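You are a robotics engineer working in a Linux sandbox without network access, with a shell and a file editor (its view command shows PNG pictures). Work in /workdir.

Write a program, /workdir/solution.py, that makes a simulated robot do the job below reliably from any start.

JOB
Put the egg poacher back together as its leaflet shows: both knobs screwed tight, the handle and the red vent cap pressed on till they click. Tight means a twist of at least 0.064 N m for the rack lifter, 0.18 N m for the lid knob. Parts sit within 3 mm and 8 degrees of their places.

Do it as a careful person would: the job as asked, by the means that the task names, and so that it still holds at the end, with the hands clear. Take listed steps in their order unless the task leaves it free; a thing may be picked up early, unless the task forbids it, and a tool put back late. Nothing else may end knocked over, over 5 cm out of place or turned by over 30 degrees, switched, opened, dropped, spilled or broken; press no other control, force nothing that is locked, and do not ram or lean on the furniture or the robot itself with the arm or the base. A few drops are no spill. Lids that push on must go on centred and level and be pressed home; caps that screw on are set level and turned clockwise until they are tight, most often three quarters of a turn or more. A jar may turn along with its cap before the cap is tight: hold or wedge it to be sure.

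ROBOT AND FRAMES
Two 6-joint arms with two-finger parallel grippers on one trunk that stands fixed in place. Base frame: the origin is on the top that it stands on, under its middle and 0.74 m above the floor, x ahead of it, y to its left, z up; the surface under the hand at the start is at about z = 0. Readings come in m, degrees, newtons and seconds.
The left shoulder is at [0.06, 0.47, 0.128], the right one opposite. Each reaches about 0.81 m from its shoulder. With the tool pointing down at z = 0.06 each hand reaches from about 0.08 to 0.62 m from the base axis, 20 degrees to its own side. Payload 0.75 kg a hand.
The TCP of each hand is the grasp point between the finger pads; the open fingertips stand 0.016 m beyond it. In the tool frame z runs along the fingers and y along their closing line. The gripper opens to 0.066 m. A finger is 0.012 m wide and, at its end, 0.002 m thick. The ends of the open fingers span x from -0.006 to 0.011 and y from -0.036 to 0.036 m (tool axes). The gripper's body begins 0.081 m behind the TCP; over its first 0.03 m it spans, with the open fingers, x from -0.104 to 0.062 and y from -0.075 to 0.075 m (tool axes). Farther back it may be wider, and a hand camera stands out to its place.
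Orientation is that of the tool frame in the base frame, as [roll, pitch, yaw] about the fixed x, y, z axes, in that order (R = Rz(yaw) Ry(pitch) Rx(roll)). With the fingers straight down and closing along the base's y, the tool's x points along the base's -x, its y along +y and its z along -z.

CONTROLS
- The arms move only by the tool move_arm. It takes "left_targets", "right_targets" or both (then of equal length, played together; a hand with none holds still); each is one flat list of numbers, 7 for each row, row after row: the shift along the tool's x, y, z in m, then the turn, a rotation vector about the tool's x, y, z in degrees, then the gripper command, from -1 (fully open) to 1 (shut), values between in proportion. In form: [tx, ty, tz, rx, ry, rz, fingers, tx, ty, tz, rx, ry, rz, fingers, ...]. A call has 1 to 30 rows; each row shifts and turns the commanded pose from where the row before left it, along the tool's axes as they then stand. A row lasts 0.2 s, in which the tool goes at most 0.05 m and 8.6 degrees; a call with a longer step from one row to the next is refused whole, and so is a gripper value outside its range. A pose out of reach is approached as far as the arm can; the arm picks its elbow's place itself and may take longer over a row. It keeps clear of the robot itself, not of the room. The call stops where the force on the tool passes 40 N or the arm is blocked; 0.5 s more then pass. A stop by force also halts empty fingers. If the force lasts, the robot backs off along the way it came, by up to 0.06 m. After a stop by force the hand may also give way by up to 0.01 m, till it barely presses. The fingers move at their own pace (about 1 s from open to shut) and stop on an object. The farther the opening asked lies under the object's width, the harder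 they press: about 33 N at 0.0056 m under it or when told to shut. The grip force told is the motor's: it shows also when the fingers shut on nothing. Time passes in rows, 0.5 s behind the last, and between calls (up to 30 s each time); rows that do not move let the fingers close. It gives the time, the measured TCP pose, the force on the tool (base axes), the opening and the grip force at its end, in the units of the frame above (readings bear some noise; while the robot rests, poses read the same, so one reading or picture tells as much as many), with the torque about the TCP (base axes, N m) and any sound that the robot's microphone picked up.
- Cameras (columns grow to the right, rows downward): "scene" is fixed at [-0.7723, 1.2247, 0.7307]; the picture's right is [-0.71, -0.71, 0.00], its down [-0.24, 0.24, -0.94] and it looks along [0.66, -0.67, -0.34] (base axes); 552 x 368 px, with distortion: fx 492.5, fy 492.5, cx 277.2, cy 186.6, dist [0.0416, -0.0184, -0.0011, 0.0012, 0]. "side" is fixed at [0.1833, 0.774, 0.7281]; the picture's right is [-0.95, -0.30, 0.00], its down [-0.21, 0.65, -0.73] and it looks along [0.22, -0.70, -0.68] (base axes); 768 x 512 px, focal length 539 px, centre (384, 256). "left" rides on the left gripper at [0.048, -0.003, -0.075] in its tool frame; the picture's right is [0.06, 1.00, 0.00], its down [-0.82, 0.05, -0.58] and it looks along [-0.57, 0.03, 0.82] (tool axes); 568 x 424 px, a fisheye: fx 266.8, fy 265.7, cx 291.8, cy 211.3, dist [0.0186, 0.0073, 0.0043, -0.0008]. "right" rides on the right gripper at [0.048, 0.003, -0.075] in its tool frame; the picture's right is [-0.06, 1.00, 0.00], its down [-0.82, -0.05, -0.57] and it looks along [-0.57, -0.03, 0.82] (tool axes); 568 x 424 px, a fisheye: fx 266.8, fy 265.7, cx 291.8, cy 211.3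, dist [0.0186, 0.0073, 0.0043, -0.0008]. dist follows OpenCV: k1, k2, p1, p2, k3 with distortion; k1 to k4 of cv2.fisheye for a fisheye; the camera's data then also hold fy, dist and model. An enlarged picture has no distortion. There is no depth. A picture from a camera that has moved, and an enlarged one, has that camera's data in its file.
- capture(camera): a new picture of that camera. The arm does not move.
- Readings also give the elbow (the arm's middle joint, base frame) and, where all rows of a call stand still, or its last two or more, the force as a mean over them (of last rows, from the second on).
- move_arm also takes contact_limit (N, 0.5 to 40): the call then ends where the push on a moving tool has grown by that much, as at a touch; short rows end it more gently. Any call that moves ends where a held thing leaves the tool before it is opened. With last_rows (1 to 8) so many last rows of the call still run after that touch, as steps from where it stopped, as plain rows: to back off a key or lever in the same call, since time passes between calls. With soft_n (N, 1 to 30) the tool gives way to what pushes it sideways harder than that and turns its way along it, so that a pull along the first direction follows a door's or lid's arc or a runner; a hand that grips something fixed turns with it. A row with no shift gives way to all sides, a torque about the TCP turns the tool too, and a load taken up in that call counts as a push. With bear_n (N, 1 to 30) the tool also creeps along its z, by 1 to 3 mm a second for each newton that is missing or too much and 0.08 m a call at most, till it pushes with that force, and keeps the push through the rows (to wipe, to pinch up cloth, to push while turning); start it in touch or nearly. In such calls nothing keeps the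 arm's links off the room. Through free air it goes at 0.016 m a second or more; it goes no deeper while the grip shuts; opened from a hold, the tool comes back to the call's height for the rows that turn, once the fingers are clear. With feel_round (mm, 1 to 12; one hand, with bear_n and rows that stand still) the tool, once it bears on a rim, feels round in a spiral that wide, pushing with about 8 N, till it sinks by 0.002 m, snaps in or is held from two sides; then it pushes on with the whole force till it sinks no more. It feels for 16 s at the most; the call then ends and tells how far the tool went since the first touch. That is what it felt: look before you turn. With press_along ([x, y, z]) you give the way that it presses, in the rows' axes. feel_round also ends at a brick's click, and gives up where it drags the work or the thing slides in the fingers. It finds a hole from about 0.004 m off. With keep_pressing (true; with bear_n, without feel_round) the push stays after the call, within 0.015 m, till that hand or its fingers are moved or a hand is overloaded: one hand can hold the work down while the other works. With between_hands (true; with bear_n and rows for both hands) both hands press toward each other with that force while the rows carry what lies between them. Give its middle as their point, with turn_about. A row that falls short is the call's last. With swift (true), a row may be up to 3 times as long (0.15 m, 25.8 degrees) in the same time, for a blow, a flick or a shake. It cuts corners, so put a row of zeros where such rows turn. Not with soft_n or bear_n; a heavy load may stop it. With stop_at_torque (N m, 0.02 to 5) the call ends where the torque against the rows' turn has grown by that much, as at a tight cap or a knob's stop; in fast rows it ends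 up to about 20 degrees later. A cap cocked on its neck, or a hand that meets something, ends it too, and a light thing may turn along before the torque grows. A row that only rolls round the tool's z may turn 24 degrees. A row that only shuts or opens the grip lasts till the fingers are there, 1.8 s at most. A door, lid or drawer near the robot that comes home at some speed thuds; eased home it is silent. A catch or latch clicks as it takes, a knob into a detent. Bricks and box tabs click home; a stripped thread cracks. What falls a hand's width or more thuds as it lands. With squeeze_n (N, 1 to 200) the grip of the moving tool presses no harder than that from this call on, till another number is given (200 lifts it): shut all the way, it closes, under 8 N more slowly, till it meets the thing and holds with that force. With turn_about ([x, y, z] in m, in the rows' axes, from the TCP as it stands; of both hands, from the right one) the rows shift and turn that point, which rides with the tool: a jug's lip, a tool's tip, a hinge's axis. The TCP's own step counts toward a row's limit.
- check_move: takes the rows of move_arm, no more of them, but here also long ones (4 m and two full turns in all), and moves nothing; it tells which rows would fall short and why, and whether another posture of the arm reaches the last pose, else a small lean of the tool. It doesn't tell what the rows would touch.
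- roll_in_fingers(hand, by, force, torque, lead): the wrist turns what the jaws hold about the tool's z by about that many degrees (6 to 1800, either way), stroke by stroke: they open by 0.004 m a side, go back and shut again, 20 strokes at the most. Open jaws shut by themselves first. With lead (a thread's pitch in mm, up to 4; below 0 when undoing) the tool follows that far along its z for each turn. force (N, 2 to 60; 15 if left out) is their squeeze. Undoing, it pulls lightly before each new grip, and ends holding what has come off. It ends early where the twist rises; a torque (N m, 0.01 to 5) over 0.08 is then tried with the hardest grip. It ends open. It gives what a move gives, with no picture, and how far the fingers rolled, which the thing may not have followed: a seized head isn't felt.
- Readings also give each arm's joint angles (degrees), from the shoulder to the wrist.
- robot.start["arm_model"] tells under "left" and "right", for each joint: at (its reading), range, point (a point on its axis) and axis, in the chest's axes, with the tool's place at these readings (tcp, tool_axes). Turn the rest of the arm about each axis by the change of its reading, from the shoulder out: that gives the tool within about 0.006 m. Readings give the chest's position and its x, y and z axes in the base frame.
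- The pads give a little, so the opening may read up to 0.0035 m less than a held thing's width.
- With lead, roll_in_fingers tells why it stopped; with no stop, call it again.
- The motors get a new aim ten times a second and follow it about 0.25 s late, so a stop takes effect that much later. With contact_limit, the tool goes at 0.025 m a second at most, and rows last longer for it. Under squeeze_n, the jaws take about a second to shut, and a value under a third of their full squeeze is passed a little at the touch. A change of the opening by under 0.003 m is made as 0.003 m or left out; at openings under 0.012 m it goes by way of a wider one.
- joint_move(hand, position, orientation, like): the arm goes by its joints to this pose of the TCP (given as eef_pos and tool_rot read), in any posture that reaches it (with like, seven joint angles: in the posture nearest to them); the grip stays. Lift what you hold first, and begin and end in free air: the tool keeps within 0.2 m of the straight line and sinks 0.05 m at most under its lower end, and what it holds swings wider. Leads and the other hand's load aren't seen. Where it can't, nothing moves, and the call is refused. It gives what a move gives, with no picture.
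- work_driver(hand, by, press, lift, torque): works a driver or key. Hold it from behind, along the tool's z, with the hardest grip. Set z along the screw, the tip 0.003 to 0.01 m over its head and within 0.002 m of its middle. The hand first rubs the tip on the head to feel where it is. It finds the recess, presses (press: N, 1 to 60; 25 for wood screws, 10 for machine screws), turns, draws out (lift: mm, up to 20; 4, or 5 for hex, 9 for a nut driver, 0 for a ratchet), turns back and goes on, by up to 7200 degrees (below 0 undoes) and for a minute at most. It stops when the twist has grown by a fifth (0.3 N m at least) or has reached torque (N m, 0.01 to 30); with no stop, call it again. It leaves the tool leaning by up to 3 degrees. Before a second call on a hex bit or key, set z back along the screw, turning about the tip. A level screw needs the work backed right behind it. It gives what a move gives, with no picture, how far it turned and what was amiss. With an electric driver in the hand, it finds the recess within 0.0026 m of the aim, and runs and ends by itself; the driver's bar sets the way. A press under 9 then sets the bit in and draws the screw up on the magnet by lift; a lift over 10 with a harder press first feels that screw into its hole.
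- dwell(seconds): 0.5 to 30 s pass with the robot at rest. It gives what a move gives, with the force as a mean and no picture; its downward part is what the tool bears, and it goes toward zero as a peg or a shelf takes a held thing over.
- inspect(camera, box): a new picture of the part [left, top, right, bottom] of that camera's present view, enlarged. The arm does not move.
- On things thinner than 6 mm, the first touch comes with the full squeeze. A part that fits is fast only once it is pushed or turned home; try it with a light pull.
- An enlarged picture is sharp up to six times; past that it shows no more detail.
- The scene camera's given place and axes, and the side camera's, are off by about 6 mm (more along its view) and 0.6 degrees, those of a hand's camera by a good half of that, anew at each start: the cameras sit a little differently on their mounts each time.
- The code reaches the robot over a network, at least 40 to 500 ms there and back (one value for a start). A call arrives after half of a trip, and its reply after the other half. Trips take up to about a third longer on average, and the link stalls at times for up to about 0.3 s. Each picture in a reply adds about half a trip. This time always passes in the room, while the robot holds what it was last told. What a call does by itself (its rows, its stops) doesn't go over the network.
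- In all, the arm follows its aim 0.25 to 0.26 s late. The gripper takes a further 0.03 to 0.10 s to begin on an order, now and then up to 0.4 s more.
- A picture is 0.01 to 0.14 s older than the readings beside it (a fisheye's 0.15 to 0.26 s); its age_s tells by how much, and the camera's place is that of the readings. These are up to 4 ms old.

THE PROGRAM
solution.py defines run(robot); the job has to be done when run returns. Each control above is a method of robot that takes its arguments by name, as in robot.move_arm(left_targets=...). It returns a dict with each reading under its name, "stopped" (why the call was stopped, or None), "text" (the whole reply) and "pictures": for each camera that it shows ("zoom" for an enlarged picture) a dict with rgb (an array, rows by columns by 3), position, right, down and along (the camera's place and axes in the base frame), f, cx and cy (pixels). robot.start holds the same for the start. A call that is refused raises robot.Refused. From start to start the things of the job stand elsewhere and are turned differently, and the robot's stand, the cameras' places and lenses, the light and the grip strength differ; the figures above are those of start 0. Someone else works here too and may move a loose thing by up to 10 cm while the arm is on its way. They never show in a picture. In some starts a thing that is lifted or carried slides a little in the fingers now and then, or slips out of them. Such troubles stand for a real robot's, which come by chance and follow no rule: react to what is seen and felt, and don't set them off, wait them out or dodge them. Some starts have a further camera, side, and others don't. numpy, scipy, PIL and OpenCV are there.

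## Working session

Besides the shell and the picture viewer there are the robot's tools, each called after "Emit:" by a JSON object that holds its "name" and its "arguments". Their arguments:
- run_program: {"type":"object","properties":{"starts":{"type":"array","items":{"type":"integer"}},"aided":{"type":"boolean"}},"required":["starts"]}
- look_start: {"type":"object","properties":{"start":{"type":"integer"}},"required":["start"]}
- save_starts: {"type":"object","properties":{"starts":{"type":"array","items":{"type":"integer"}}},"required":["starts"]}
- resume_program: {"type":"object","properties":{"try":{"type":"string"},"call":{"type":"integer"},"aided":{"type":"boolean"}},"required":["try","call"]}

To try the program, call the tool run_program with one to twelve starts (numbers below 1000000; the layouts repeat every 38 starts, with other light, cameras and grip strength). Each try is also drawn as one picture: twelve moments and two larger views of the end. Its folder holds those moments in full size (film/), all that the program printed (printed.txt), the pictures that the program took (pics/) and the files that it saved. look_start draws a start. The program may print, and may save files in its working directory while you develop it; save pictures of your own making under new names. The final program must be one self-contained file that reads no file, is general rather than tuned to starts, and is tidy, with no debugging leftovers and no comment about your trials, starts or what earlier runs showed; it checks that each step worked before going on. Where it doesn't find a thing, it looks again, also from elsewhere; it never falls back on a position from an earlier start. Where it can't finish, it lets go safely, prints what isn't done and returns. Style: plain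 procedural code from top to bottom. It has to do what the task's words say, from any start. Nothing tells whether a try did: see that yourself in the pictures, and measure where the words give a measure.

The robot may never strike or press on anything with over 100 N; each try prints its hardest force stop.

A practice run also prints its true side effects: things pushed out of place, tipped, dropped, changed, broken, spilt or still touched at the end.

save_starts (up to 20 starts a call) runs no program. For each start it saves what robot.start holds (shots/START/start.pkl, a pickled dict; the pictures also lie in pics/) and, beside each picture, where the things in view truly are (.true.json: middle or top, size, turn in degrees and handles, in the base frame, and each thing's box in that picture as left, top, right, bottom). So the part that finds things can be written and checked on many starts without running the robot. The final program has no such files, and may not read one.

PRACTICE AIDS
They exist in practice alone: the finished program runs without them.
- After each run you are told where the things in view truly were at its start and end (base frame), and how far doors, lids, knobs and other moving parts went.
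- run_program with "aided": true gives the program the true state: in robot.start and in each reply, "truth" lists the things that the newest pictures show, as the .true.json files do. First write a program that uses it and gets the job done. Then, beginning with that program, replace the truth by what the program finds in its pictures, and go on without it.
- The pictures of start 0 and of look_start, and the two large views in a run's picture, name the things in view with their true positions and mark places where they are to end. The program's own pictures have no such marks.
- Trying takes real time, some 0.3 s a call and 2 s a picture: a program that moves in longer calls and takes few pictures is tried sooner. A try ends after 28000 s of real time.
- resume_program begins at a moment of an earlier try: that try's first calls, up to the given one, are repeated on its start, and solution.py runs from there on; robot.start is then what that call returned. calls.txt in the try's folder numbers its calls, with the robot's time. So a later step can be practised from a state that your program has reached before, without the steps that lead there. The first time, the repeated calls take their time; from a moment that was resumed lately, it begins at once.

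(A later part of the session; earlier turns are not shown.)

```bash
cd /workdir && cat src/30_vision.py src/40_calib.py
```

```text
# ---------------------------------------------------------------- pictures

def to_pixels(view, points):
    """Camera-frame points to pixels."""
    x, y, z = np.moveaxis(points, -1, 0)
    if view.dist is None:
        scale = 1 / np.maximum(z, 1e-3)
    else:
        radius = np.hypot(x, y) + 1e-12
        angle = np.arctan2(radius, z)
        scale = angle * np.polyval([*view.dist[::-1], 1], angle ** 2) / radius
    return np.stack([x * scale, y * scale], -1) * view.focal + view.centre


def make_view(hand, picture, width):
    camera = shift(picture["position"])
    axes = np.c_[picture["right"], picture["down"], picture["along"]]
    camera[:3, :3] = Rotation.from_matrix(axes).as_matrix()
    return SimpleNamespace(
        hand=hand, heights=None, read_camera=camera, width=width, rgb=picture["rgb"], dist=picture.get("dist"),
        focal=np.array([picture["f"], picture.get("fy", picture["f"])]),
        centre=np.array([picture["cx"], picture["cy"]]),
        image=cv2.GaussianBlur(np.sqrt(picture["rgb"].astype(np.float32) + 8), (0, 0), 0.7))


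def locate_view(view):
    """Gives a view its true poses and the mask of what the fingers and the lens leave free."""
    arm = state.arm[view.hand]
    view.tool = with_offsets(view.hand, view.read_camera @ inverse(arm.read_mount), arm.offsets)
    view.camera = view.tool @ arm.mount
    hidden = paint(view, finger_solids(view.width), inverse(arm.mount))
    if view.dist is not None:
        v, u = np.indices(hidden.shape)
        hidden[np.hypot(u - view.centre[0], v - view.centre[1]) > 1.07 * view.focal[0]] = 1
    margin = 2 * int(view.focal[0] * 0.008) + 1
    view.free = cv2.dilate(hidden, np.ones((margin, margin), np.uint8)) == 0
    view.free[[0, 1, -2, -1]] = view.free[:, [0, 1, -2, -1]] = False
    return view


def past_load(view):
    """The view without what the part in the fingers covers; the lid is glass, and the rack has holes."""
    kind, pose = state.load.kind, inverse(state.arm[view.hand].mount) @ state.in_hand
    hidden = paint(view, [] if kind == "lid" else BULK[kind], pose)
    if kind == "rack":
        hidden[paint(view, [round_solid((29, 7), at=at) for at in HOLES], pose) > 0] = 0
    return SimpleNamespace(**{**vars(view), "free": view.free & (cv2.dilate(hidden, disc(5)) == 0)})


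def settle():
    """A picture is older than the readings beside it, so the arm has to have stood for a while."""
    note(ask("dwell", seconds=0.5))


def look(hand):
    """A new wide picture."""
    settle()
    picture = ask("capture", camera=hand)["pictures"][hand]
    return locate_view(make_view(hand, picture, opening(hand)))


def look_at(hand, place, radius):
    """A new enlarged picture of a ball round this place."""
    settle()
    arm = state.arm[hand]
    seen = apply(inverse(tool(hand) @ arm.mount), place)
    height, width = arm.lens.rgb.shape[:2]
    half = np.clip(arm.lens.focal[0] * np.arctan(radius / norm(seen)), 35, 190)
    u, v = np.clip(to_pixels(arm.lens, seen), half, [width - half, height - half])
    box = [round(float(edge)) for edge in (u - half, v - half, u + half, v + half)]
    picture = ask("inspect", camera=hand, box=box)["pictures"]["zoom"]
    return locate_view(make_view(hand, picture, opening(hand)))


def sample(image, pixels):
    pixels = pixels.astype(np.float32)
    return cv2.remap(image, pixels[..., 0], pixels[..., 1], cv2.INTER_LINEAR,
                     borderMode=cv2.BORDER_REPLICATE)


def is_free(view, pixels):
    u = np.clip(np.round(pixels[..., 0]), 0, view.free.shape[1] - 1).astype(int)
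    v = np.clip(np.round(pixels[..., 1]), 0, view.free.shape[0] - 1).astype(int)
    return view.free[v, u]


def hull(points):
    """The indices of a convex solid's outline, clockwise on the picture (camera-frame points)."""
    flat = points[:, :2] / np.maximum(points[:, 2:], 2 * MM)
    return cv2.convexHull(flat.astype(np.float32), returnPoints=False)[:, 0], flat


def paint(view, solids, pose):
    """The mask of convex solids that lie at this pose in the camera's frame."""
    mask = np.zeros(view.rgb.shape[:2], np.uint8)
    for solid in solids:
        points = apply(pose, solid)
        corners = points[hull(points)[0]]
        along = np.linspace(0, 1, 6, endpoint=False)[:, None, None]
        border = (corners + along * (np.roll(corners, -1, 0) - corners)).swapaxes(0, 1)
        pixels = np.clip(to_pixels(view, border.reshape(-1, 3)), -4000, 4000)
        cv2.fillPoly(mask, [np.round(pixels * 8).astype(np.int32)], 1, shift=3)
    return mask


def outline(shape, pose):
    """Points and tangents on a shape's edges as a camera sees them, and which are its outline."""
    points, tangents = [np.zeros((0, 3))], [np.zeros((0, 3))]
    hulls = [hull(apply(pose, solid)) for solid in shape.solids]
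    for solid, (order, _) in zip(shape.solids, hulls):
        corners = solid[np.r_[order, order[0]]]
        run = np.r_[0, np.cumsum(norm(np.diff(corners, axis=0)))]
        at = np.arange(shape.spacing / 2, run[-1], shape.spacing)
        edge = np.searchsorted(run, at) - 1
        way = (corners[edge + 1] - corners[edge]) / np.diff(run)[edge, None]
        spots = corners[edge] + way * (at - run[edge])[:, None]
        seen = apply(pose, spots)
        keep = seen[:, 2] > 0.02
        for other, (border, flat) in zip(shape.solids, hulls):
            if other is not solid:
                side = np.roll(flat[border], -1, 0) - flat[border]
                gap = (seen[:, :2] / seen[:, 2:])[:, None] - flat[border]
                depth = (side[:, 0] * gap[..., 1] - side[:, 1] * gap[..., 0]) / (norm(side) + 1e-12)
                keep &= depth.min(1) < -0.001
        points.append(spots[keep])
        tangents.append(way[keep])
    outer = [np.ones(sum(map(len, points)), bool)]
    eye = place_of(inverse(pose))
    lines = [line for line in shape.lines if line[2] * (eye[2] - line[0][0, 2]) >= 0]
    return (np.vstack(points + [line[0] for line in lines]), np.vstack(tangents + [line[1] for line in lines]),
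            np.concatenate(outer + [np.full(len(line[0]), line[2] == 0) for line in lines]))


def find_edges(view, shape, pose, window):
    """Seeks the picture's edges across a shape's edges, up to window (m) away from them."""
    points, tangents, outer = outline(shape, pose)
    seen = apply(pose, points)
    pixels = to_pixels(view, seen)
    keep = is_free(view, pixels) & (seen[:, 2] > 0.02)
    if view.heights is not None:
        keep &= in_sight(view.heights, place_of(view.camera), apply(view.camera, seen))
    if not keep.any():
        return None
    points, pixels, outer, seen = points[keep], pixels[keep], outer[keep], seen[keep]
    along = to_pixels(view, apply(pose, points + 1e-4 * tangents[keep])) - pixels
    along /= norm(along)[:, None] + 1e-12
    across = np.c_[along[:, 1], -along[:, 0]]
    reach = max(1.5, max(window, shape.rough) * view.focal[0] / np.median(norm(seen)))
    stride = max(0.5, reach / 16)
    offsets = np.arange(-reach - 2 * stride, reach + 2.1 * stride, stride)
    spots = pixels[:, None] + offsets[:, None] * across[:, None]
    profile = sum(sample(view.image, spots + side * along[:, None]) for side in (-2, 0, 2)) / 3
    fall = (profile[:, :-2] - profile[:, 2:]) / np.sqrt(2 * stride)
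    strength = norm(fall)
    if shape.tint is not None:
        strength[outer] = fall[outer] @ shape.tint
    strength *= is_free(view, spots[:, 1:-1])
    offsets = offsets[1:-1]
    before, here, after = strength[:, :-2], strength[:, 1:-1], strength[:, 2:]
    merit = np.minimum(here, 1.0) * (here > before) * (here >= after)
    best = (merit * np.exp(-(offsets[1:-1] / reach) ** 2)).argmax(1)
    a, b, c, found = (each[np.arange(len(best)), best] for each in (before, here, after, merit))
    miss = offsets[best + 1] + stride * (a - c) / (2 * np.minimum(a - 2 * b + c, -1e-6))
    return SimpleNamespace(points=points, across=across, reach=reach, miss=miss,
                           pixels=pixels + miss[:, None] * across,
                           weight=np.clip((found - shape.faint) / shape.faint, 0, 1))


def fit(sights, spread, windows, start=0.0):
    """Fits parameters, known to lie within spread of zero, to the pictures' edges.

    sights(x) lists each view with a shape and that shape's pose in the camera's frame.
    Returns the parameters and the share of the edges in sight that were found in their place.
    """
    spread = np.array(spread, float)
    x, share = start / spread, 0.0
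    for window in windows:
        now = sights(x * spread)
        nearby = [sights((x + 1e-3 * unit) * spread) for unit in np.eye(len(x))]
        slopes, misses, weights = [np.zeros((0, len(x)))], [np.zeros(0)], [np.zeros(0)]
        for k, (view, shape, pose) in enumerate(now):
            edges = find_edges(view, shape, pose, window)
            if edges is None:
                continue
            pixels = to_pixels(view, np.array(
                [apply(each[k][2], edges.points) for each in [now] + nearby]))
            slopes.append(((pixels[1:] - pixels[0]) * edges.across).sum(2).T * 3e3 / edges.reach)
            misses.append(3 * edges.miss / edges.reach)
            weights.append(edges.weight)
        slope, miss, weight = np.vstack(slopes), np.concatenate(misses), np.concatenate(weights)
        step = np.zeros(len(x))
        for _ in range(6):
            trust = 0.3 * weight / (1 + (miss - slope @ step) ** 2) ** 2
            step = np.linalg.solve(slope.T * trust @ slope + np.eye(len(x)),
                                   slope.T * trust @ miss - x)
        x += step
        share = np.sum((abs(miss - slope @ step) < 1.5) * (weight > 0.3)) / max(len(miss), 25)
    return x * spread, share


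def fit_firmly(sights, spread, windows, starts):
    """Like fit; unless that explains nearly all edges, a clearly better fit from another start wins."""
    x, share = fit(sights, spread, windows)
    for start in starts:
        if share < 0.85:
            other = fit(sights, spread, windows[2:], start)
            if other[1] > share + 0.08:
                x, share = other
    return x, share


def displaced(pose, x, about):
    """A pose shifted by x[:3] and turned about a point by x[3:6] (base axes)."""
    return shift(about + x[:3]) @ turn(x[3:6]) @ shift(-about) @ pose


def windows_from(widest, narrowest=0.7 * MM):
    count = int(np.log(widest / narrowest) / np.log(1.5)) + 2
    return np.geomspace(widest, narrowest, count)


def screened(views, *things):
    """The views that show the first part, knowing what the parts not named hide of it."""
    heights = height_map(things)
    points = apply(things[0].pose, POINTS[things[0].kind][::7])
    return [SimpleNamespace(**{**vars(view), "heights": heights}) for view in views
            if is_free(view, to_pixels(view, apply(inverse(view.camera), points))).any()]


def layers_of(thing):
    """The shapes that show where a part is, its own outline first, each with the part it is of."""
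    layers = [(SHAPES[other.kind], other) for other in fitted_to(thing) if other.kind not in STEEL]
    if not layers and thing.kind in KEYS:
        layers = [(KEYS[thing.kind], thing)]
    return [(SHAPES[thing.kind], thing)] + layers


def refit(thing, views, side=5 * MM, height=1 * MM, tilt=0.3 * DEG, yaw=4 * DEG):
    """Refines a part's pose, which is known that well; returns the share of its edges found."""
    layers = [(view, shape, inverse(view.camera), owner.pose)
              for shape, owner in layers_of(thing) for view in screened(views, owner)]
    about = middle_of(thing)

    def sights(x):
        change = displaced(np.eye(4), x, about)
        return [(view, shape, camera @ change @ pose) for view, shape, camera, pose in layers]

    starts = [np.r_[side * heading(way), 0, 0, 0] for way in ANY_YAW[::4]]
    x, share = fit_firmly(sights, [side, side, height, tilt, tilt, yaw], windows_from(2.2 * side), starts)
    if share > 0.3:
        set_pose(thing, displaced(thing.pose, x, about))
    return share


# ---------------------------------------------------------------- calibration

SURVEY = [(0.30, 0.07, 0.22, 0), (0.30, 0.07, 0.22, 90), (0.27, 0.16, 0.26, 180), (0.17, 0.12, 0.24, 45),
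          (0.25, 0.20, 0.25, -90), (0.39, 0.25, 0.24, 0), (0.37, 0.40, 0.23, 90)]
SIDE = {"left": 1, "right": -1}


def begin(robot):
    state.robot, state.reply, state.arm = robot, robot.start, {}
    for hand in HANDS:
        lens = make_view(hand, robot.start["pictures"][hand], opening(hand))
        mount = inverse(read_pose(robot.start, hand)) @ lens.read_camera
        fingers = cv2.erode(paint(lens, finger_solids(lens.width)[::2], inverse(mount)), disc(8))
        colours = cv2.blur(lens.rgb, (5, 5))[(fingers > 0) & (lens.rgb.max(2) > 15)] + 3.0
        state.arm[hand] = SimpleNamespace(offsets=np.zeros(6), grip=-1.0, lens=lens, read_mount=mount,
                                          mount=mount, cast=np.median(greenness(colours)))
    state.board, state.things, state.reserved = shift(0.35, 0, 0), [], []
    state.working, state.load, state.heard = None, None, ""


def survey_pose(hand, x, y, z, yaw):
    return tool_at((x, SIDE[hand] * y, z), -SIDE[hand] * yaw * DEG)


def park(hand):
    move(hand, survey_pose(hand, *SURVEY[-1]), tries=1)


def survey(hand):
    """Wide pictures of this arm's half of the table; the arm ends parked."""
    views = []
    for stop in SURVEY:
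        move(hand, survey_pose(hand, *stop), tries=1)
        views.append(look(hand))
    return views


def calibrate_mount(hand, views):
    """Finds where the camera sits on the hand from the fingertips in the mean of its views."""
    arm, shape = state.arm[hand], fingertip_shape(views[0].width)
    blend = SimpleNamespace(**{**vars(views[0]), "image": np.mean([view.image for view in views], 0),
                               "free": np.ones_like(views[0].free)})

    def trial(start):
        x, share = fit(lambda x: [(blend, shape, inverse(shift(start + x) @ arm.read_mount))],
                       [4 * MM] * 3, windows_from(7 * MM))
        return share, shift(start + x) @ arm.read_mount

    arm.mount = max(map(trial, box_solid(*[(0, -5, 5)] * 3)), key=first)[1]
    return blend, shape


def calibrate_joints(views, fingers):
    """Fits the joints' zero errors, the cameras' mounts and the board's pose to the pictures."""
    read_tools = [view.read_camera @ inverse(state.arm[view.hand].read_mount) for view in views]

    def unpack(x):
        arms = {hand: (part[:6], displaced(state.arm[hand].mount, part[6:], np.array([0, 0, TIP])))
                for hand, part in zip(HANDS, (x[:12], x[12:24]))}
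        return arms, state.board @ shift(x[24], x[25]) @ spin(x[26])

    def sights(x):
        arms, board = unpack(x)
        cameras = [with_offsets(view.hand, read, arms[view.hand][0]) @ arms[view.hand][1]
                   for view, read in zip(views, read_tools)]
        return ([(view, BOARD, inverse(camera) @ board) for view, camera in zip(views, cameras)]
                + [(view, shape, inverse(arms[view.hand][1])) for view, shape in fingers])

    arm_spread = [*DEG * np.array([1, 0.7, 0.7, 3, 3, 3]), *[0.3 * MM] * 3, *[0.4 * DEG] * 3]
    x, share = fit(sights, [*arm_spread, *arm_spread, 0.02, 0.04, 2 * DEG], windows_from(0.07, 1.5 * MM))
    return (share, *unpack(x))


def calibrate():
    """Surveys the table with both hands, calibrates on the pictures and returns them."""
    park("left")
    views, fingers = [], []
    for hand in HANDS:
        wide = survey(hand)
        fingers.append(calibrate_mount(hand, wide))
        views += [locate_view(view) for view in wide]
    share, arms, state.board = calibrate_joints(views, fingers)
    for hand in HANDS:
        state.arm[hand].offsets, state.arm[hand].mount = arms[hand]
    return [locate_view(view) for view in views]
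```

```bash
cd /workdir && cat src/45_find.py src/50_plan.py
```

```text
# ---------------------------------------------------------------- finding the parts

STEP = 0.003
GRID = np.stack(np.meshgrid(np.arange(-0.03, 0.6, STEP), np.arange(-0.6, 0.6, STEP), [0.0]), -1)[:, :, 0]
# Where a part is sought: the height of a level cut through it, and its radius there (mm).
CUTS = {"pan": (58, 96.5), "lid": (10, 99), "rack": (8, 93), "cup": (25, 34), "cap": (8, 7.5),
        "handle": (10, 12), "guard": (6, 22), "knob": (20, 18.5), "lifter": (15, 10)}


def greenness(rgb):
    return rgb[..., 1] / np.sqrt(rgb[..., 0] * rgb[..., 2])


def colour_match(view, kind):
    """How much each pixel has the colour of this kind of part, from 0 to 1."""
    rgb = cv2.GaussianBlur(view.rgb.astype(np.float32), (0, 0), 0.8) + 3
    red, green, blue = np.moveaxis(rgb, -1, 0)
    teal = np.clip(((green + blue) / (2 * red) - 1.2) / 0.2, 0, 1)
    if kind == "cup":
        return teal
    if kind == "cap":
        return np.clip((red / green - 1.7) / 0.4, 0, 1)
    light = rgb.max(2)
    size = round(0.27 * view.focal[0])
    ground = cv2.morphologyEx(light, cv2.MORPH_CLOSE, np.ones((size, size), np.uint8))
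    grey = np.clip((1.08 - greenness(rgb) / state.arm[view.hand].cast) / 0.04, 0, 1)
    return np.clip((np.log(ground / light) - 0.5) / 0.35, 0, 1) * (1 - teal) * grey


def edge_ways(image):
    """Each pixel's edge as a complex number: its strength, up to 1, and twice its direction."""
    slope = cv2.Sobel(image, cv2.CV_32F, 1, 0) + 1j * cv2.Sobel(image, cv2.CV_32F, 0, 1)
    square = (slope ** 2).sum(2)
    return square / (abs(square) + 6)


def seen_from_above(views, kind, heights, level):
    """What the views show, on average, on a cut at these heights over the table, and where they do."""
    points = GRID.copy()
    points[..., 2] = level
    total, count = 0, np.zeros(GRID.shape[:2], np.float32)
    for view in views:
        eye = place_of(view.camera)
        pixels = to_pixels(view, apply(inverse(view.camera), points))
        shown = is_free(view, pixels) & (norm(points - eye) < 2.2 * (eye[2] - level))
        shown[shown] = in_sight(heights, eye, points[shown])
        if kind in STEEL:
            shown = cv2.erode(shown.astype(np.uint8), disc(1)) > 0
            total = total + shown * edge_ways(sample(view.image, pixels))
        else:
            total = total + shown * sample(colour_match(view, kind), pixels)
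        count += shown
    return total / np.maximum(count, 1), (count > 0).astype(np.float32)


def mean_under(kernel, values, known):
    total = cv2.filter2D(values.astype(np.float32), -1, kernel.astype(np.float32))
    weight = cv2.filter2D(known, -1, abs(kernel).astype(np.float32))
    return total / np.maximum(weight, 0.6 * abs(kernel).sum())


def candidates(kind, views, without=None, count=3):
    """The likeliest upright poses of such a part, each with a score up to 1."""
    cut, radius = MM * np.array(CUTS[kind])
    heights = height_map([without], margin=4 * MM)
    support = np.full(GRID.shape[:2], BOARD_TOP) if kind in STEEL else height_at(heights, GRID)
    if without and without.base:
        support[:], heights[:] = without.pose[2, 3], 0
    values, known = seen_from_above(views, kind, heights, support + cut)
    for thing in state.things:
        if thing is not without and thing.kind not in STEEL and kind not in STEEL and not is_covered(thing):
            corners = (apply(thing.pose, POINTS[thing.kind]) - GRID[0, 0])[:, :2] / STEP
            border = cv2.convexHull(np.round(corners).astype(np.int32))
            cv2.fillConvexPoly(known, border, 0)
            cv2.polylines(known, [border], True, 0, 3)
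    spot = STEP * (np.arange(-36, 37) + 1j * np.arange(-36, 37)[:, None])
    yaws, scores = np.arange(0, 180, 5) * DEG if kind == "handle" else [0], []
    for yaw in yaws:
        if kind in STEEL:
            ring = np.exp(-((abs(spot) - radius) / (2.5 * MM)) ** 2)
            way = np.exp(2j * np.angle(spot))
            scores.append(0.64 * (mean_under(ring * way.real, values.real, known)
                                  + mean_under(ring * way.imag, values.imag, known)))
        else:
            local = spot * np.exp(-1j * yaw)
            half = 0.063 * (kind == "handle")
            beyond = abs(local - np.clip(local.real, -half, half)) - radius
            scores.append(mean_under(1.0 * (beyond < 0), values * known, known)
                          - mean_under(1.0 * (abs(beyond - 6 * MM) < 3 * MM), values * known, known))
    score, found = np.max(scores, 0) * (height_at(height_map(state.things, 8 * MM), GRID) < 0.02), []
    for _ in range(count):
        at = np.unravel_index(score.argmax(), score.shape)
        yaw = yaws[np.argmax([each[at] for each in scores])]
        found.append((score[at], shift(GRID[at] + [0, 0, support[at]]) @ spin(yaw)))
        score[norm(GRID - GRID[at]) < min(2 * radius, 0.04)] = 0
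    return found


def edge_hits(views, shape, pose, window):
    """For each edge point of a shape at this pose, how well the pictures bear it out, from 0 to 1."""
    found = [find_edges(view, shape, inverse(view.camera) @ pose, window) for view in views]
    return np.concatenate([[]] + [edges.weight * np.exp(-(edges.miss / edges.reach) ** 2) for edges in found if edges])


def share_of(hits):
    return hits.sum() / max(len(hits), 25)


def fit_shape(views, kind, pose, spread, windows):
    """A part's refined pose; spread is how well its x and y, z, tilt and yaw are known."""
    side, height, tilt, yaw = spread
    about = apply(pose, MIDDLE[kind])
    x, _ = fit(lambda x: [(v, SHAPES[kind], inverse(v.camera) @ displaced(pose, x, about)) for v in views],
               [side, side, height, tilt, tilt, yaw], windows)
    return displaced(pose, x, about)


def find_yaw(thing, views):
    """Turns a part's pose about its axis till what lies off that axis agrees with the pictures."""
    keys = [(shape, inverse(thing.pose) @ owner.pose) for shape, owner in layers_of(thing)[1:]]
    views = screened(views, thing, *fitted_to(thing))

    def score(pose, window):
        return share_of(np.concatenate([edge_hits(views, shape, pose @ seat, window) for shape, seat in keys]))

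    def refined(pose):
        x, _ = fit(lambda x: [(view, shape, inverse(view.camera) @ pose @ shift(x[1:]) @ spin(x[0]) @ seat)
                              for view in views for shape, seat in keys],
                   [3 * DEG, 0.5 * MM, 0.5 * MM, 0.5 * MM], windows_from(4 * MM))
        return score(pose @ shift(x[1:]) @ spin(x[0]), 0.8 * MM), pose @ spin(x[0])

    poses = sorted((thing.pose @ spin(yaw * DEG) for yaw in KEY_YAWS[thing.kind]), key=lambda pose: -score(pose, 2.5 * MM))
    share, pose = max(map(refined, poses[:6]), key=first)
    set_pose(thing, pose)
    return share


def ranked_candidates(kind, views, without=None):
    """The likeliest poses of such a part in wide pictures, best first, each with a score up to 2."""
    ranked = []
    for score, pose in candidates(kind, views, without):
        shown = screened(views, make_thing(kind, pose), without)
        pose = fit_shape(shown, kind, pose, (4 * MM, 1 * MM, 0.3 * DEG, 6 * DEG), windows_from(7 * MM, 2 * MM))
        ranked.append((score + share_of(edge_hits(shown, SHAPES[kind], pose, 2 * MM)), pose))
    return sorted(ranked, key=first, reverse=True)


def find_all(views):
    """Finds all parts in the survey's pictures, the large and plain ones first."""
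    for kinds in (["pan"], ["rack", "lid"], *[["cup"]] * 4, ["cap"], ["handle"], ["guard", "knob", "lifter"]):
        kinds = list(kinds)
        while kinds:
            _, pose, kind = max(((*ranked_candidates(kind, views)[0], kind) for kind in kinds), key=first)
            kinds.remove(kind)
            state.things.append(make_thing(kind, pose))
            if kind in ("pan", "cup"):
                find_yaw(state.things[-1], views)


# The tilts (degrees) at which a part may lie, besides upright and upside down.
TILTS = {"cup": (25, 62, 165), "lifter": (80,), "knob": (65,), "cap": (90,), "guard": (20,),
         "handle": (), "rack": (12,), "lid": (12,), "pan": ()}


def has_its_colour(views, kind, pose):
    """Whether the pictures show a part's colour where it would be at this pose."""
    if kind in STEEL:
        return True
    inside = [colour_match(view, kind)[(paint(view, SHAPES[kind].solids, inverse(view.camera) @ pose) > 0) & view.free]
              for view in views]
    return share_of(np.concatenate([[]] + inside)) > 0.22


def work_out_pose(thing, views):
    """Finds in close pictures how a part lies; tells whether they show it."""
    kind, middle = thing.kind, MIDDLE[thing.kind]
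    shown = screened(views, thing)
    level = shift(middle_of(thing)) @ spin(yaw_of(thing.pose))

    def trial(rotation):
        pose = fit_shape(shown, kind, level @ turn(rotation) @ shift(-middle),
                         (5 * MM, 3 * MM, (3 if kind in STEEL else 10) * DEG, 5 * DEG), windows_from(9 * MM))
        hits = edge_hits(shown, SHAPES[kind], pose, 0.8 * MM)
        return (hits - 0.5).sum(), share_of(hits), pose

    flips = (0, np.pi) if kind in ("lifter", "knob", "cap") else (0,)
    trials = [trial((0, flip, 0)) for flip in flips]
    if max(trials, key=first)[1] < 0.8:
        trials += [trial(tilt * DEG * heading(way)) for tilt in TILTS[kind] for way in ANY_YAW[::3]]
    _, share, pose = max(trials, key=first)
    if tilt_of(pose) < 15 * DEG:
        upright = shift(apply(pose, middle)) @ spin(yaw_of(pose)) @ shift(-middle)
        upright = fit_shape(shown, kind, upright, (3 * MM, 2 * MM, 0.1 * DEG, 2 * DEG), windows_from(5 * MM))
        upright_share = share_of(edge_hits(shown, SHAPES[kind], upright, 0.8 * MM))
        if upright_share > 0.8 * share:
            share, pose = upright_share, upright
    if share < 0.42 or not has_its_colour(shown, kind, pose):
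        return False
    if kind in ROUND and tilt_of(pose) > 2 * DEG:
        pose = shift(place_of(pose)) @ spin(bearing(pose[:3, 2])) @ turn(0, tilt_of(pose), 0)
    set_pose(thing, pose)
    if kind in KEYS:
        find_yaw(thing, views)
    return True


# ---------------------------------------------------------------- planning a grasp

def grasps(pinches, beyond, width, yaws, leans, cost=0, drop=0, fits=True):
    """Grasps at pinch poses of a part, the fingertips that far beyond them (mm and degrees).

    The part is let go drop above its seat; a grasp that is not fit for seating only moves it.
    """
    on_tool = MM * np.array([3.5, 0, 16 - beyond])
    return [SimpleNamespace(pose=pinch @ tool_at((0, 0, 0), yaw * DEG, lean * DEG) @ shift(-on_tool), on_tool=on_tool,
                            width=width * MM, cost=cost + (lean < 0), drop=drop * MM, fits=fits)
            for pinch in pinches for yaw in yaws for lean in leans]


LEANS = (0, 10, -10, 20, -20, 30)
ANY_LEAN = range(-170, 181, 10)
CUP_RIM = [spin(side * angle * DEG) @ shift(0.0312, 0, 0.026) @ turn(0, 13 * DEG, 0)
           for angle in range(75, 151, 15) for side in (1, -1)]
GRASPS = {
    "rack": grasps([shift(0, 0, 0.015)], 5, 6, ANY_YAW / DEG, LEANS),
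    "lid": grasps([shift(0, 0, 0.032)], 6, 6, ANY_YAW / DEG, LEANS),
    "cup": grasps([shift(0.032, 0, 0.038)], 5, 3, (90, -90), LEANS) + grasps(CUP_RIM, 3.5, 6, (90, -90), LEANS, 5, 4)
    + grasps([shift(0, 0, 0.007)], 6, 49, ANY_YAW / DEG, range(120, 241, 10), 5, fits=False),
    "handle": grasps([shift(-0.057, 0, 0.01)], 6, 24, (180, 0), (0,))
    + grasps([shift(x, 0, 0.01) for x in (-0.03, 0, 0.03)], 6, 24, (180, 0), LEANS, fits=False),
    "lifter": grasps([shift(0, 0, 0.017)], 6, 21, (0,), ANY_LEAN),
    "knob": grasps([shift(0, 0, 0.021)], 6, 37, (0,), ANY_LEAN),
    "guard": grasps([shift(0, 0, 0.0045)], 3.7, 44, (0,), LEANS),
    "cap": grasps([shift(0, 0, 0.008)], 5, 15, (0,), ANY_LEAN),
}


def gap_for(grasp):
    """How wide the fingers open to go round a part."""
    return min(grasp.width + 0.014, FULL_OPENING)


@cache
def hand_points(width):
    """Points on the underside of the gripper with its fingers this wide open."""
    points = []
    for back in (0, 6, 12, 20, 30, 45, 60, 80):
        for x in np.linspace(-1.2 - 0.4 * back, 9 + 0.2 * back, 4):
            for y in np.linspace(0, 2 + 0.47 * back, 3) + width / MM / 2:
                points += [(x, y, 16 - back), (x, -y, 16 - back)]
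    points += [(x, y, -81) for x in np.linspace(-104, 62, 12) for y in np.linspace(-75, 75, 11)]
    points += [(x, y, -68) for x in (40, 60, 78) for y in (-25, 0, 25)]
    return MM * np.array(points)


def is_clear(points, heights):
    return bool((points[:, 2] > height_at(heights, points) - 1.5 * MM).all())


def strain(hand, pose):
    """What it costs the arm to stand at this pose; infinite where it can't."""
    span = norm(wrist_from_shoulder(hand, pose))
    if span > 0.601:
        return np.inf
    q = joints_for(hand, pose) - state.arm[hand].offsets
    lowest = -8 if hand == "right" else -45
    if q[1] < lowest * DEG or abs(q[5]) > 165 * DEG or not 12 * DEG < q[4] < 122 * DEG:
        return np.inf
    return (max(0, span - 0.565) / 0.015) ** 2 + (q[5] / (110 * DEG)) ** 2 + (max(0, 0.25 - span) / 0.03) ** 2


def off_mast(pose):
    """The pose moved out from the robot's mast till the gripper can turn freely."""
    body = apply(pose, [0, 0, -0.1]) * LEVEL
    return shift(body * max(0.165 / norm(body) - 1, 0)) @ pose


def stand(hand, grasp, poses, maps):
    """The least cost of holding a part at one of these poses, and that pose."""
    best = (np.inf, None)
    for pose in poses:
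        at = pose @ grasp.pose
        tilt = tilt_of(at @ DOWN)
        if tilt > 45 * DEG:
            continue
        cost = (tilt / (20 * DEG)) ** 2 + max(strain(hand, at), strain(hand, off_mast(shift(0, 0, 0.04) @ at)))
        for heights, fine in zip(maps, (np.inf, 5)):
            if cost < best[0] and not is_clear(apply(at, hand_points(gap_for(grasp))), heights):
                cost += fine
        if cost < best[0]:
            best = (cost, pose)
    return best


def twins(kind, pose):
    """The poses in which a part looks the same."""
    return [pose @ spin(yaw) for yaw in (ANY_YAW if kind in ROUND else ANY_YAW[::6] if kind == "rack" else [0])]


def ways_to_pick(thing):
    """Each hand and grasp that can take a part as it lies, the least costly first."""
    maps = [height_map([thing], margin) for margin in (2 * MM, 6 * MM)]
    poses = twins(thing.kind, thing.pose) if thing.kind in ROUND else [thing.pose]
    ways = []
    for grasp in GRASPS[thing.kind]:
        for hand in HANDS:
            cost, pose = stand(hand, grasp, poses, maps)
            if pose is not None:
                ways.append(SimpleNamespace(cost=cost + grasp.cost, hand=hand, grasp=grasp, start=pose))
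    return sorted(ways, key=lambda way: way.cost)


def best_way(ways, goals, maps=()):
    """Of these ways to hold a part, the best one to take it to one of the goals, or None."""
    best = None
    for way in ways:
        if best and way.cost >= best.cost:
            break
        cost, goal = stand(way.hand, way.grasp, goals, maps)
        if goal is not None and (not best or way.cost + 2 * cost < best.cost):
            best = SimpleNamespace(**{**vars(way), "cost": way.cost + 2 * cost, "goal": goal})
    return best


def free_spots(thing, shared, avoid):
    """Level places with room for a part, near and roomy ones first; shared ones suit both arms."""
    heights = height_map([thing], extra=state.reserved)
    radius = RADIUS[thing.kind]
    room = CELL * cv2.distanceTransform((heights < BOARD_TOP + 1 * MM).astype(np.uint8), cv2.DIST_L2, 5)
    edge = cv2.morphologyEx((heights > 1 * MM).astype(np.uint8), cv2.MORPH_GRADIENT, disc(1))
    level = CELL * cv2.distanceTransform(1 - edge, cv2.DIST_L2, 5)
    spots = np.array([(x, y, 0) for x in np.arange(0.11, 0.5, 0.015) for y in np.arange(-0.42, 0.42, 0.015)])
    spots[:, 2] = height_at(heights, spots)
    spots = spots[(height_at(room, spots) > radius + 6 * MM) & (height_at(level, spots) > min(radius + 8 * MM, 0.07))]
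    if avoid:
        spots = spots[norm(spots - middle_of(avoid)) > RADIUS[avoid.kind] + radius + 0.06]
    reach = np.array([norm((spots - shoulder)[:, :2]) for shoulder in SHOULDER.values()])
    cost = (norm(spots - place_of(thing.pose)) / 0.1 + (np.maximum(radius + 0.045 - height_at(room, spots), 0) / 0.015) ** 2
            + np.maximum((reach.max(0) if shared else reach.min(0)) - 0.52, 0) / 0.015
            + np.maximum(0.25 - reach.min(0), 0) / 0.02 + np.maximum(0.17 - norm(spots), 0) / 0.02)
    return spots[np.argsort(cost)]


def way_aside(thing, ways, shared=False, avoid=None):
    """A way to set a part down on a free spot, as near to upright as it can be turned, or None."""
    maps = [height_map([thing], margin) for margin in (2 * MM, 6 * MM)]
    spots = free_spots(thing, shared, avoid)
    for tilt in DEG * np.array([0, 15, 75, 90, 105, 125]):
        if tilt > 0 and tilt > tilt_of(thing.pose) - 30 * DEG:
            break
        lying = [turn(0, tilt, 0) @ spin(yaw) for yaw in (ANY_YAW[::2] if tilt else [0])]
        rise = -apply(lying[0], POINTS[thing.kind])[:, 2].min()
        fitting = [(way, pose) for way in ways for pose in lying
                   if tilt_of(pose @ way.grasp.pose @ DOWN) < 45 * DEG
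                   and (tilt == 0 or abs((pose @ way.grasp.pose)[2, 1]) < 0.3)]
        for spot in spots[:60:3] if fitting else []:
            found = [best_way([way], [shift(spot + [0, 0, rise]) @ spin(yaw) @ pose for yaw in ANY_YAW], maps)
                     for way, pose in fitting[:20]]
            if any(found):
                return min(filter(None, found), key=lambda way: way.cost)
    return None
```

```bash
cd /workdir && cat src/60_handle.py
```

```text
# ---------------------------------------------------------------- getting about

def take_turn(hand):
    """Gives this arm the room by parking the other."""
    other = state.working
    if other not in (None, hand):
        travel(other, survey_pose(other, *SURVEY[-1]))
    state.working = hand


def travel(hand, goal):
    """Goes to a pose up, across and down, high enough for the fingers and their load."""
    take_turn(hand)
    now = tool(hand)
    reach, depth = 0.055, TIP
    if state.load:
        hanging = np.vstack([apply(pose @ state.in_hand, POINTS[state.load.kind]) - place_of(pose) for pose in (now, goal)])
        reach, depth = max(reach, norm(hanging[:, :2]).max() + 0.02), max(depth, -hanging[:, 2].min())
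    a, b = polar(hand, now), polar(hand, goal)
    path = [place_of(from_polar(hand, a + (b - a) * t)) for t in np.linspace(0, 1, 30)]
    heights = height_map()
    heights[heights > 0.14] = 0
    under = max(height_at(heights, path + reach * t * heading(way)).max() for way in ANY_YAW for t in np.linspace(0, 1, 6))
    level = max(under, BOARD_TOP) + depth + 0.035
    start, end = (shift(0, 0, max(level - pose[2, 3], 0)) @ pose for pose in (now, goal))
    for stop in (start, off_mast(start), off_mast(end), end):
        by, rotate = correction(hand, stop)
        if norm(by) > 8 * MM or norm(rotate) > 5 * DEG:
            move(hand, stop, within=0.015, tries=2)
    if end[2, 3] - goal[2, 3] > 5 * MM:
        move(hand, goal, within=8 * MM)


def rise(hand, by):
    move(hand, shift(0, 0, by) @ tool(hand), within=0.012, pace=0.012, tries=2)


# ---------------------------------------------------------------- looking for a part

def vantages(hand, thing, distance, count):
    """Tool poses from which the camera sees a part at a slant, from different sides."""
    middle = middle_of(thing)
    heights, tight, points = height_map([thing, *fitted_to(thing)]), height_map(margin=0.01), hand_points(FULL_OPENING)
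    body = apply(thing.pose, POINTS[thing.kind][::5]) + [0, 0, 2 * MM]
    options = []
    for yaw in ANY_YAW:
        for back, up, cost in ((1, 1, 0), (0.7, 1.1, 1.5), (1.3, 1.1, 1.5), (1.1, 1.4, 2), (1.8, 1.3, 5)):
            eye = middle + distance * (np.array([0, 0, up]) - back * heading(yaw))
            pose = tool_at(eye + 0.048 * heading(yaw) - [0, 0, 0.075], yaw)
            cost += strain(hand, pose)
            if cost < np.inf and is_clear(apply(pose, points) - [0, 0, 0.015], tight):
                options.append([cost + 8 * (1 - in_sight(heights, eye, body).mean()), yaw, pose])
    chosen = []
    while options and len(chosen) < count:
        _, yaw, pose = min(options, key=first)
        chosen.append(pose)
        for option in options:
            option[0] += 10 * max(np.cos(option[1] - yaw), 0) ** 2
    return chosen


def nearest_hand(place):
    return min(HANDS, key=lambda hand: norm(place - SHOULDER[hand]) - 0.04 * (hand == state.working))


def seek(thing, everywhere):
    """Wide pictures from round a part's last place, or of the whole table; the poses that they suggest."""
    views, near = [], nearest_hand(middle_of(thing))
    for hand in HANDS if everywhere else [near]:
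        take_turn(hand)
        set_fingers(hand, FULL_OPENING)
        for pose in [survey_pose(hand, *stop) for stop in SURVEY] if everywhere else vantages(hand, thing, 0.22, 3):
            travel(hand, pose)
            views.append(look(hand))
    found = [(score - (not everywhere) * 4 * max(norm(place_of(pose) - place_of(thing.pose)) - 0.12, 0), pose)
             for score, pose in ranked_candidates(thing.kind, views, thing)]
    return [pose for score, pose in sorted(found, key=first, reverse=True) if score > 0.6]


def guesses_for(thing, hand):
    """Where a part may be: at its last place, where its base has taken it, near by, anywhere."""
    yield thing.pose
    if thing.base and the("lid").base is None:
        examine(thing.base, hand)
        yield thing.pose
    for everywhere in (False, True):
        yield from seek(thing, everywhere)[:2]


def examine(thing, hand=None):
    """Finds out from two sides how a part lies; seeks it if it is not where it was."""
    for guess in guesses_for(thing, hand):
        last, views = thing.pose, []
        set_pose(thing, guess)
        looker = hand or nearest_hand(middle_of(thing))
        take_turn(looker)
        set_fingers(looker, FULL_OPENING)
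        for pose in vantages(looker, thing, 0.17 + 0.3 * RADIUS[thing.kind], 2):
            travel(looker, pose)
            views.append(look_at(looker, middle_of(thing), RADIUS[thing.kind] + 0.018))
        if work_out_pose(thing, views):
            return
        set_pose(thing, last)
    raise Trouble(f"the {thing.kind} was not found")


# ---------------------------------------------------------------- picking up and putting down

def refit_held(hand):
    """Looks at the part in the fingers and notes how it lies there."""
    thing, held, pinch = state.load, state.in_hand, state.grasp.on_tool
    view = look_at(hand, apply(tool(hand), pinch), min(2.2 * RADIUS[thing.kind], 0.12))
    camera = inverse(state.arm[hand].mount)
    down = -tool(hand)[2, :3]
    turns = DEG * np.array([4 if thing.kind == "cup" else 1, 2.5, 2])
    pitches = [np.array([0, 0, 0, 0, pitch * DEG, 0, 0]) for pitch in (5, -5, 10, -10, 15, -15, 20, -20)]
    slides = [np.array([0, 0, 0, 0, 0, 0, slide * MM]) for slide in (3, 6, 9, 12, 15)]

    def moved(x):
        return shift(x[6] * down) @ displaced(held, x, pinch)

    def sights(x):
        return [(view, shape, camera @ moved(x)) for shape, _ in layers_of(thing)]

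    windows = windows_from(7 * MM, 0.5 * MM)
    x, share = fit_firmly(sights, [1.5 * MM, 0.7 * MM, 1 * MM, *turns, 0.1 * MM], windows, pitches)
    # A part that slides in the fingers goes downward, which the camera can mistake for a shift.
    spread = [0.4 * MM, 0.5 * MM, 0.3 * MM, *turns / 2, 10 * MM]
    slid, slid_share = max((fit(sights, spread, windows[2:], start) for start in slides), key=lambda found: found[1])
    if slid[6] > 2 * MM and slid_share > (0.92 * share if norm(x[:3]) > 1.2 * MM else share + 0.06):
        x, share = slid, slid_share
    if share > fit(sights, [1e-6] * 7, [0.5 * MM])[1] + 0.04:
        state.in_hand = moved(x)
    thing.pose = tool(hand) @ state.in_hand
    if share < 0.3:
        raise Trouble(f"the {thing.kind} does not lie in the fingers as it should")


def pick(thing, way):
    """Takes a part from where it lies and lifts it a little."""
    hand, grasp, thing.pose = way.hand, way.grasp, way.start
    take_turn(hand)
    set_fingers(hand, min(grasp.width + 0.03, FULL_OPENING))
    closing = (thing.pose @ grasp.pose)[:3, 1]
    up = (UP - closing[2] * closing) / np.sqrt(1 - closing[2] ** 2)
    travel(hand, shift(0.045 * up) @ thing.pose @ grasp.pose)
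    if refit(thing, [look_at(hand, middle_of(thing), RADIUS[thing.kind] + 0.02)], side=4 * MM, yaw=2 * DEG) < 0.42:
        raise Trouble(f"the {thing.kind} is no longer where it was")
    set_fingers(hand, gap_for(grasp))
    goal = thing.pose @ grasp.pose
    centre_on(hand, goal, within=1.5 * MM, up=up)
    if not sink_to(hand, goal, short=0.8 * MM, up=up):
        relax(hand, keep=7)
    centre_on(hand, goal, within=1 * MM, tries=2, up=up)
    if norm(correction(hand, goal)[0]) > 6 * MM or height_over(hand, goal) > 4 * MM:
        raise Trouble(f"the fingers did not get round the {thing.kind}")
    held = inverse(tool(hand)) @ thing.pose
    set_fingers(hand, 0)
    if not max(grasp.width - 6 * MM, 1 * MM) < opening(hand) < grasp.width + 3 * MM:
        raise Trouble(f"the fingers did not close on the {thing.kind}")
    centred = shift(0, -apply(held @ grasp.pose, grasp.on_tool)[1], 0) @ held
    state.load, state.grasp, state.in_hand, state.taken_from = thing, grasp, centred, goal
    rise(hand, 0.03)
    refit_held(hand)


def let_go(hand, play):
    """Opens the fingers by that much and draws them off upward."""
    relax(hand)
    thing, state.load = state.load, None
    thing.pose = tool(hand) @ state.in_hand
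    set_fingers(hand, state.grasp.width + play)
    rise(hand, 0.04)
    set_fingers(hand, FULL_OPENING)


def put_down(hand, pose):
    """Sets the part in the fingers down at this pose."""
    travel(hand, shift(0, 0, 0.025) @ pose @ inverse(state.in_hand))
    refit_held(hand)
    sink_to(hand, pose @ inverse(state.in_hand))
    let_go(hand, 0.014)


def set_aside(thing, shared=False, avoid=None):
    """Moves a part to a free spot, well away from the part to avoid; tells whether there was a way to."""
    way = way_aside(thing, ways_to_pick(thing), shared, avoid)
    if way:
        pick(thing, way)
        put_down(way.hand, way.goal)
    return bool(way)


def make_way(thing, shared):
    """Moves a part to a free spot, or else a neighbour that keeps the fingers from it."""
    if set_aside(thing, shared):
        return
    for other in sorted(loose(), key=lambda other: norm(middle_of(other) - middle_of(thing)) - RADIUS[other.kind])[:3]:
        if other is not thing:
            examine(other)
            if set_aside(other, avoid=thing):
                return
    raise Trouble(f"the {thing.kind} can't be taken as it lies")


def free_the_hand():
    """After trouble: sets down what the working hand holds and draws it back."""
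    hand = state.working
    if state.load:
        try:
            relax(hand)
            rise(hand, 0.03)
            thing = state.load
            thing.pose = tool(hand) @ state.in_hand
            grasp = SimpleNamespace(pose=inverse(state.in_hand), width=state.grasp.width)
            way = way_aside(thing, [SimpleNamespace(cost=0, hand=hand, grasp=grasp)])
            goal = way.goal @ grasp.pose if way else state.taken_from
            travel(hand, shift(0, 0, 0.03) @ goal)
            sink_to(hand, goal)
            let_go(hand, 0.014)
            return
        except Trouble:
            state.load = None
    relax(hand)
    set_fingers(hand, opening(hand) + 0.014)
    nudge(hand, np.array([0, 0, 0.05]), rows=4)
```

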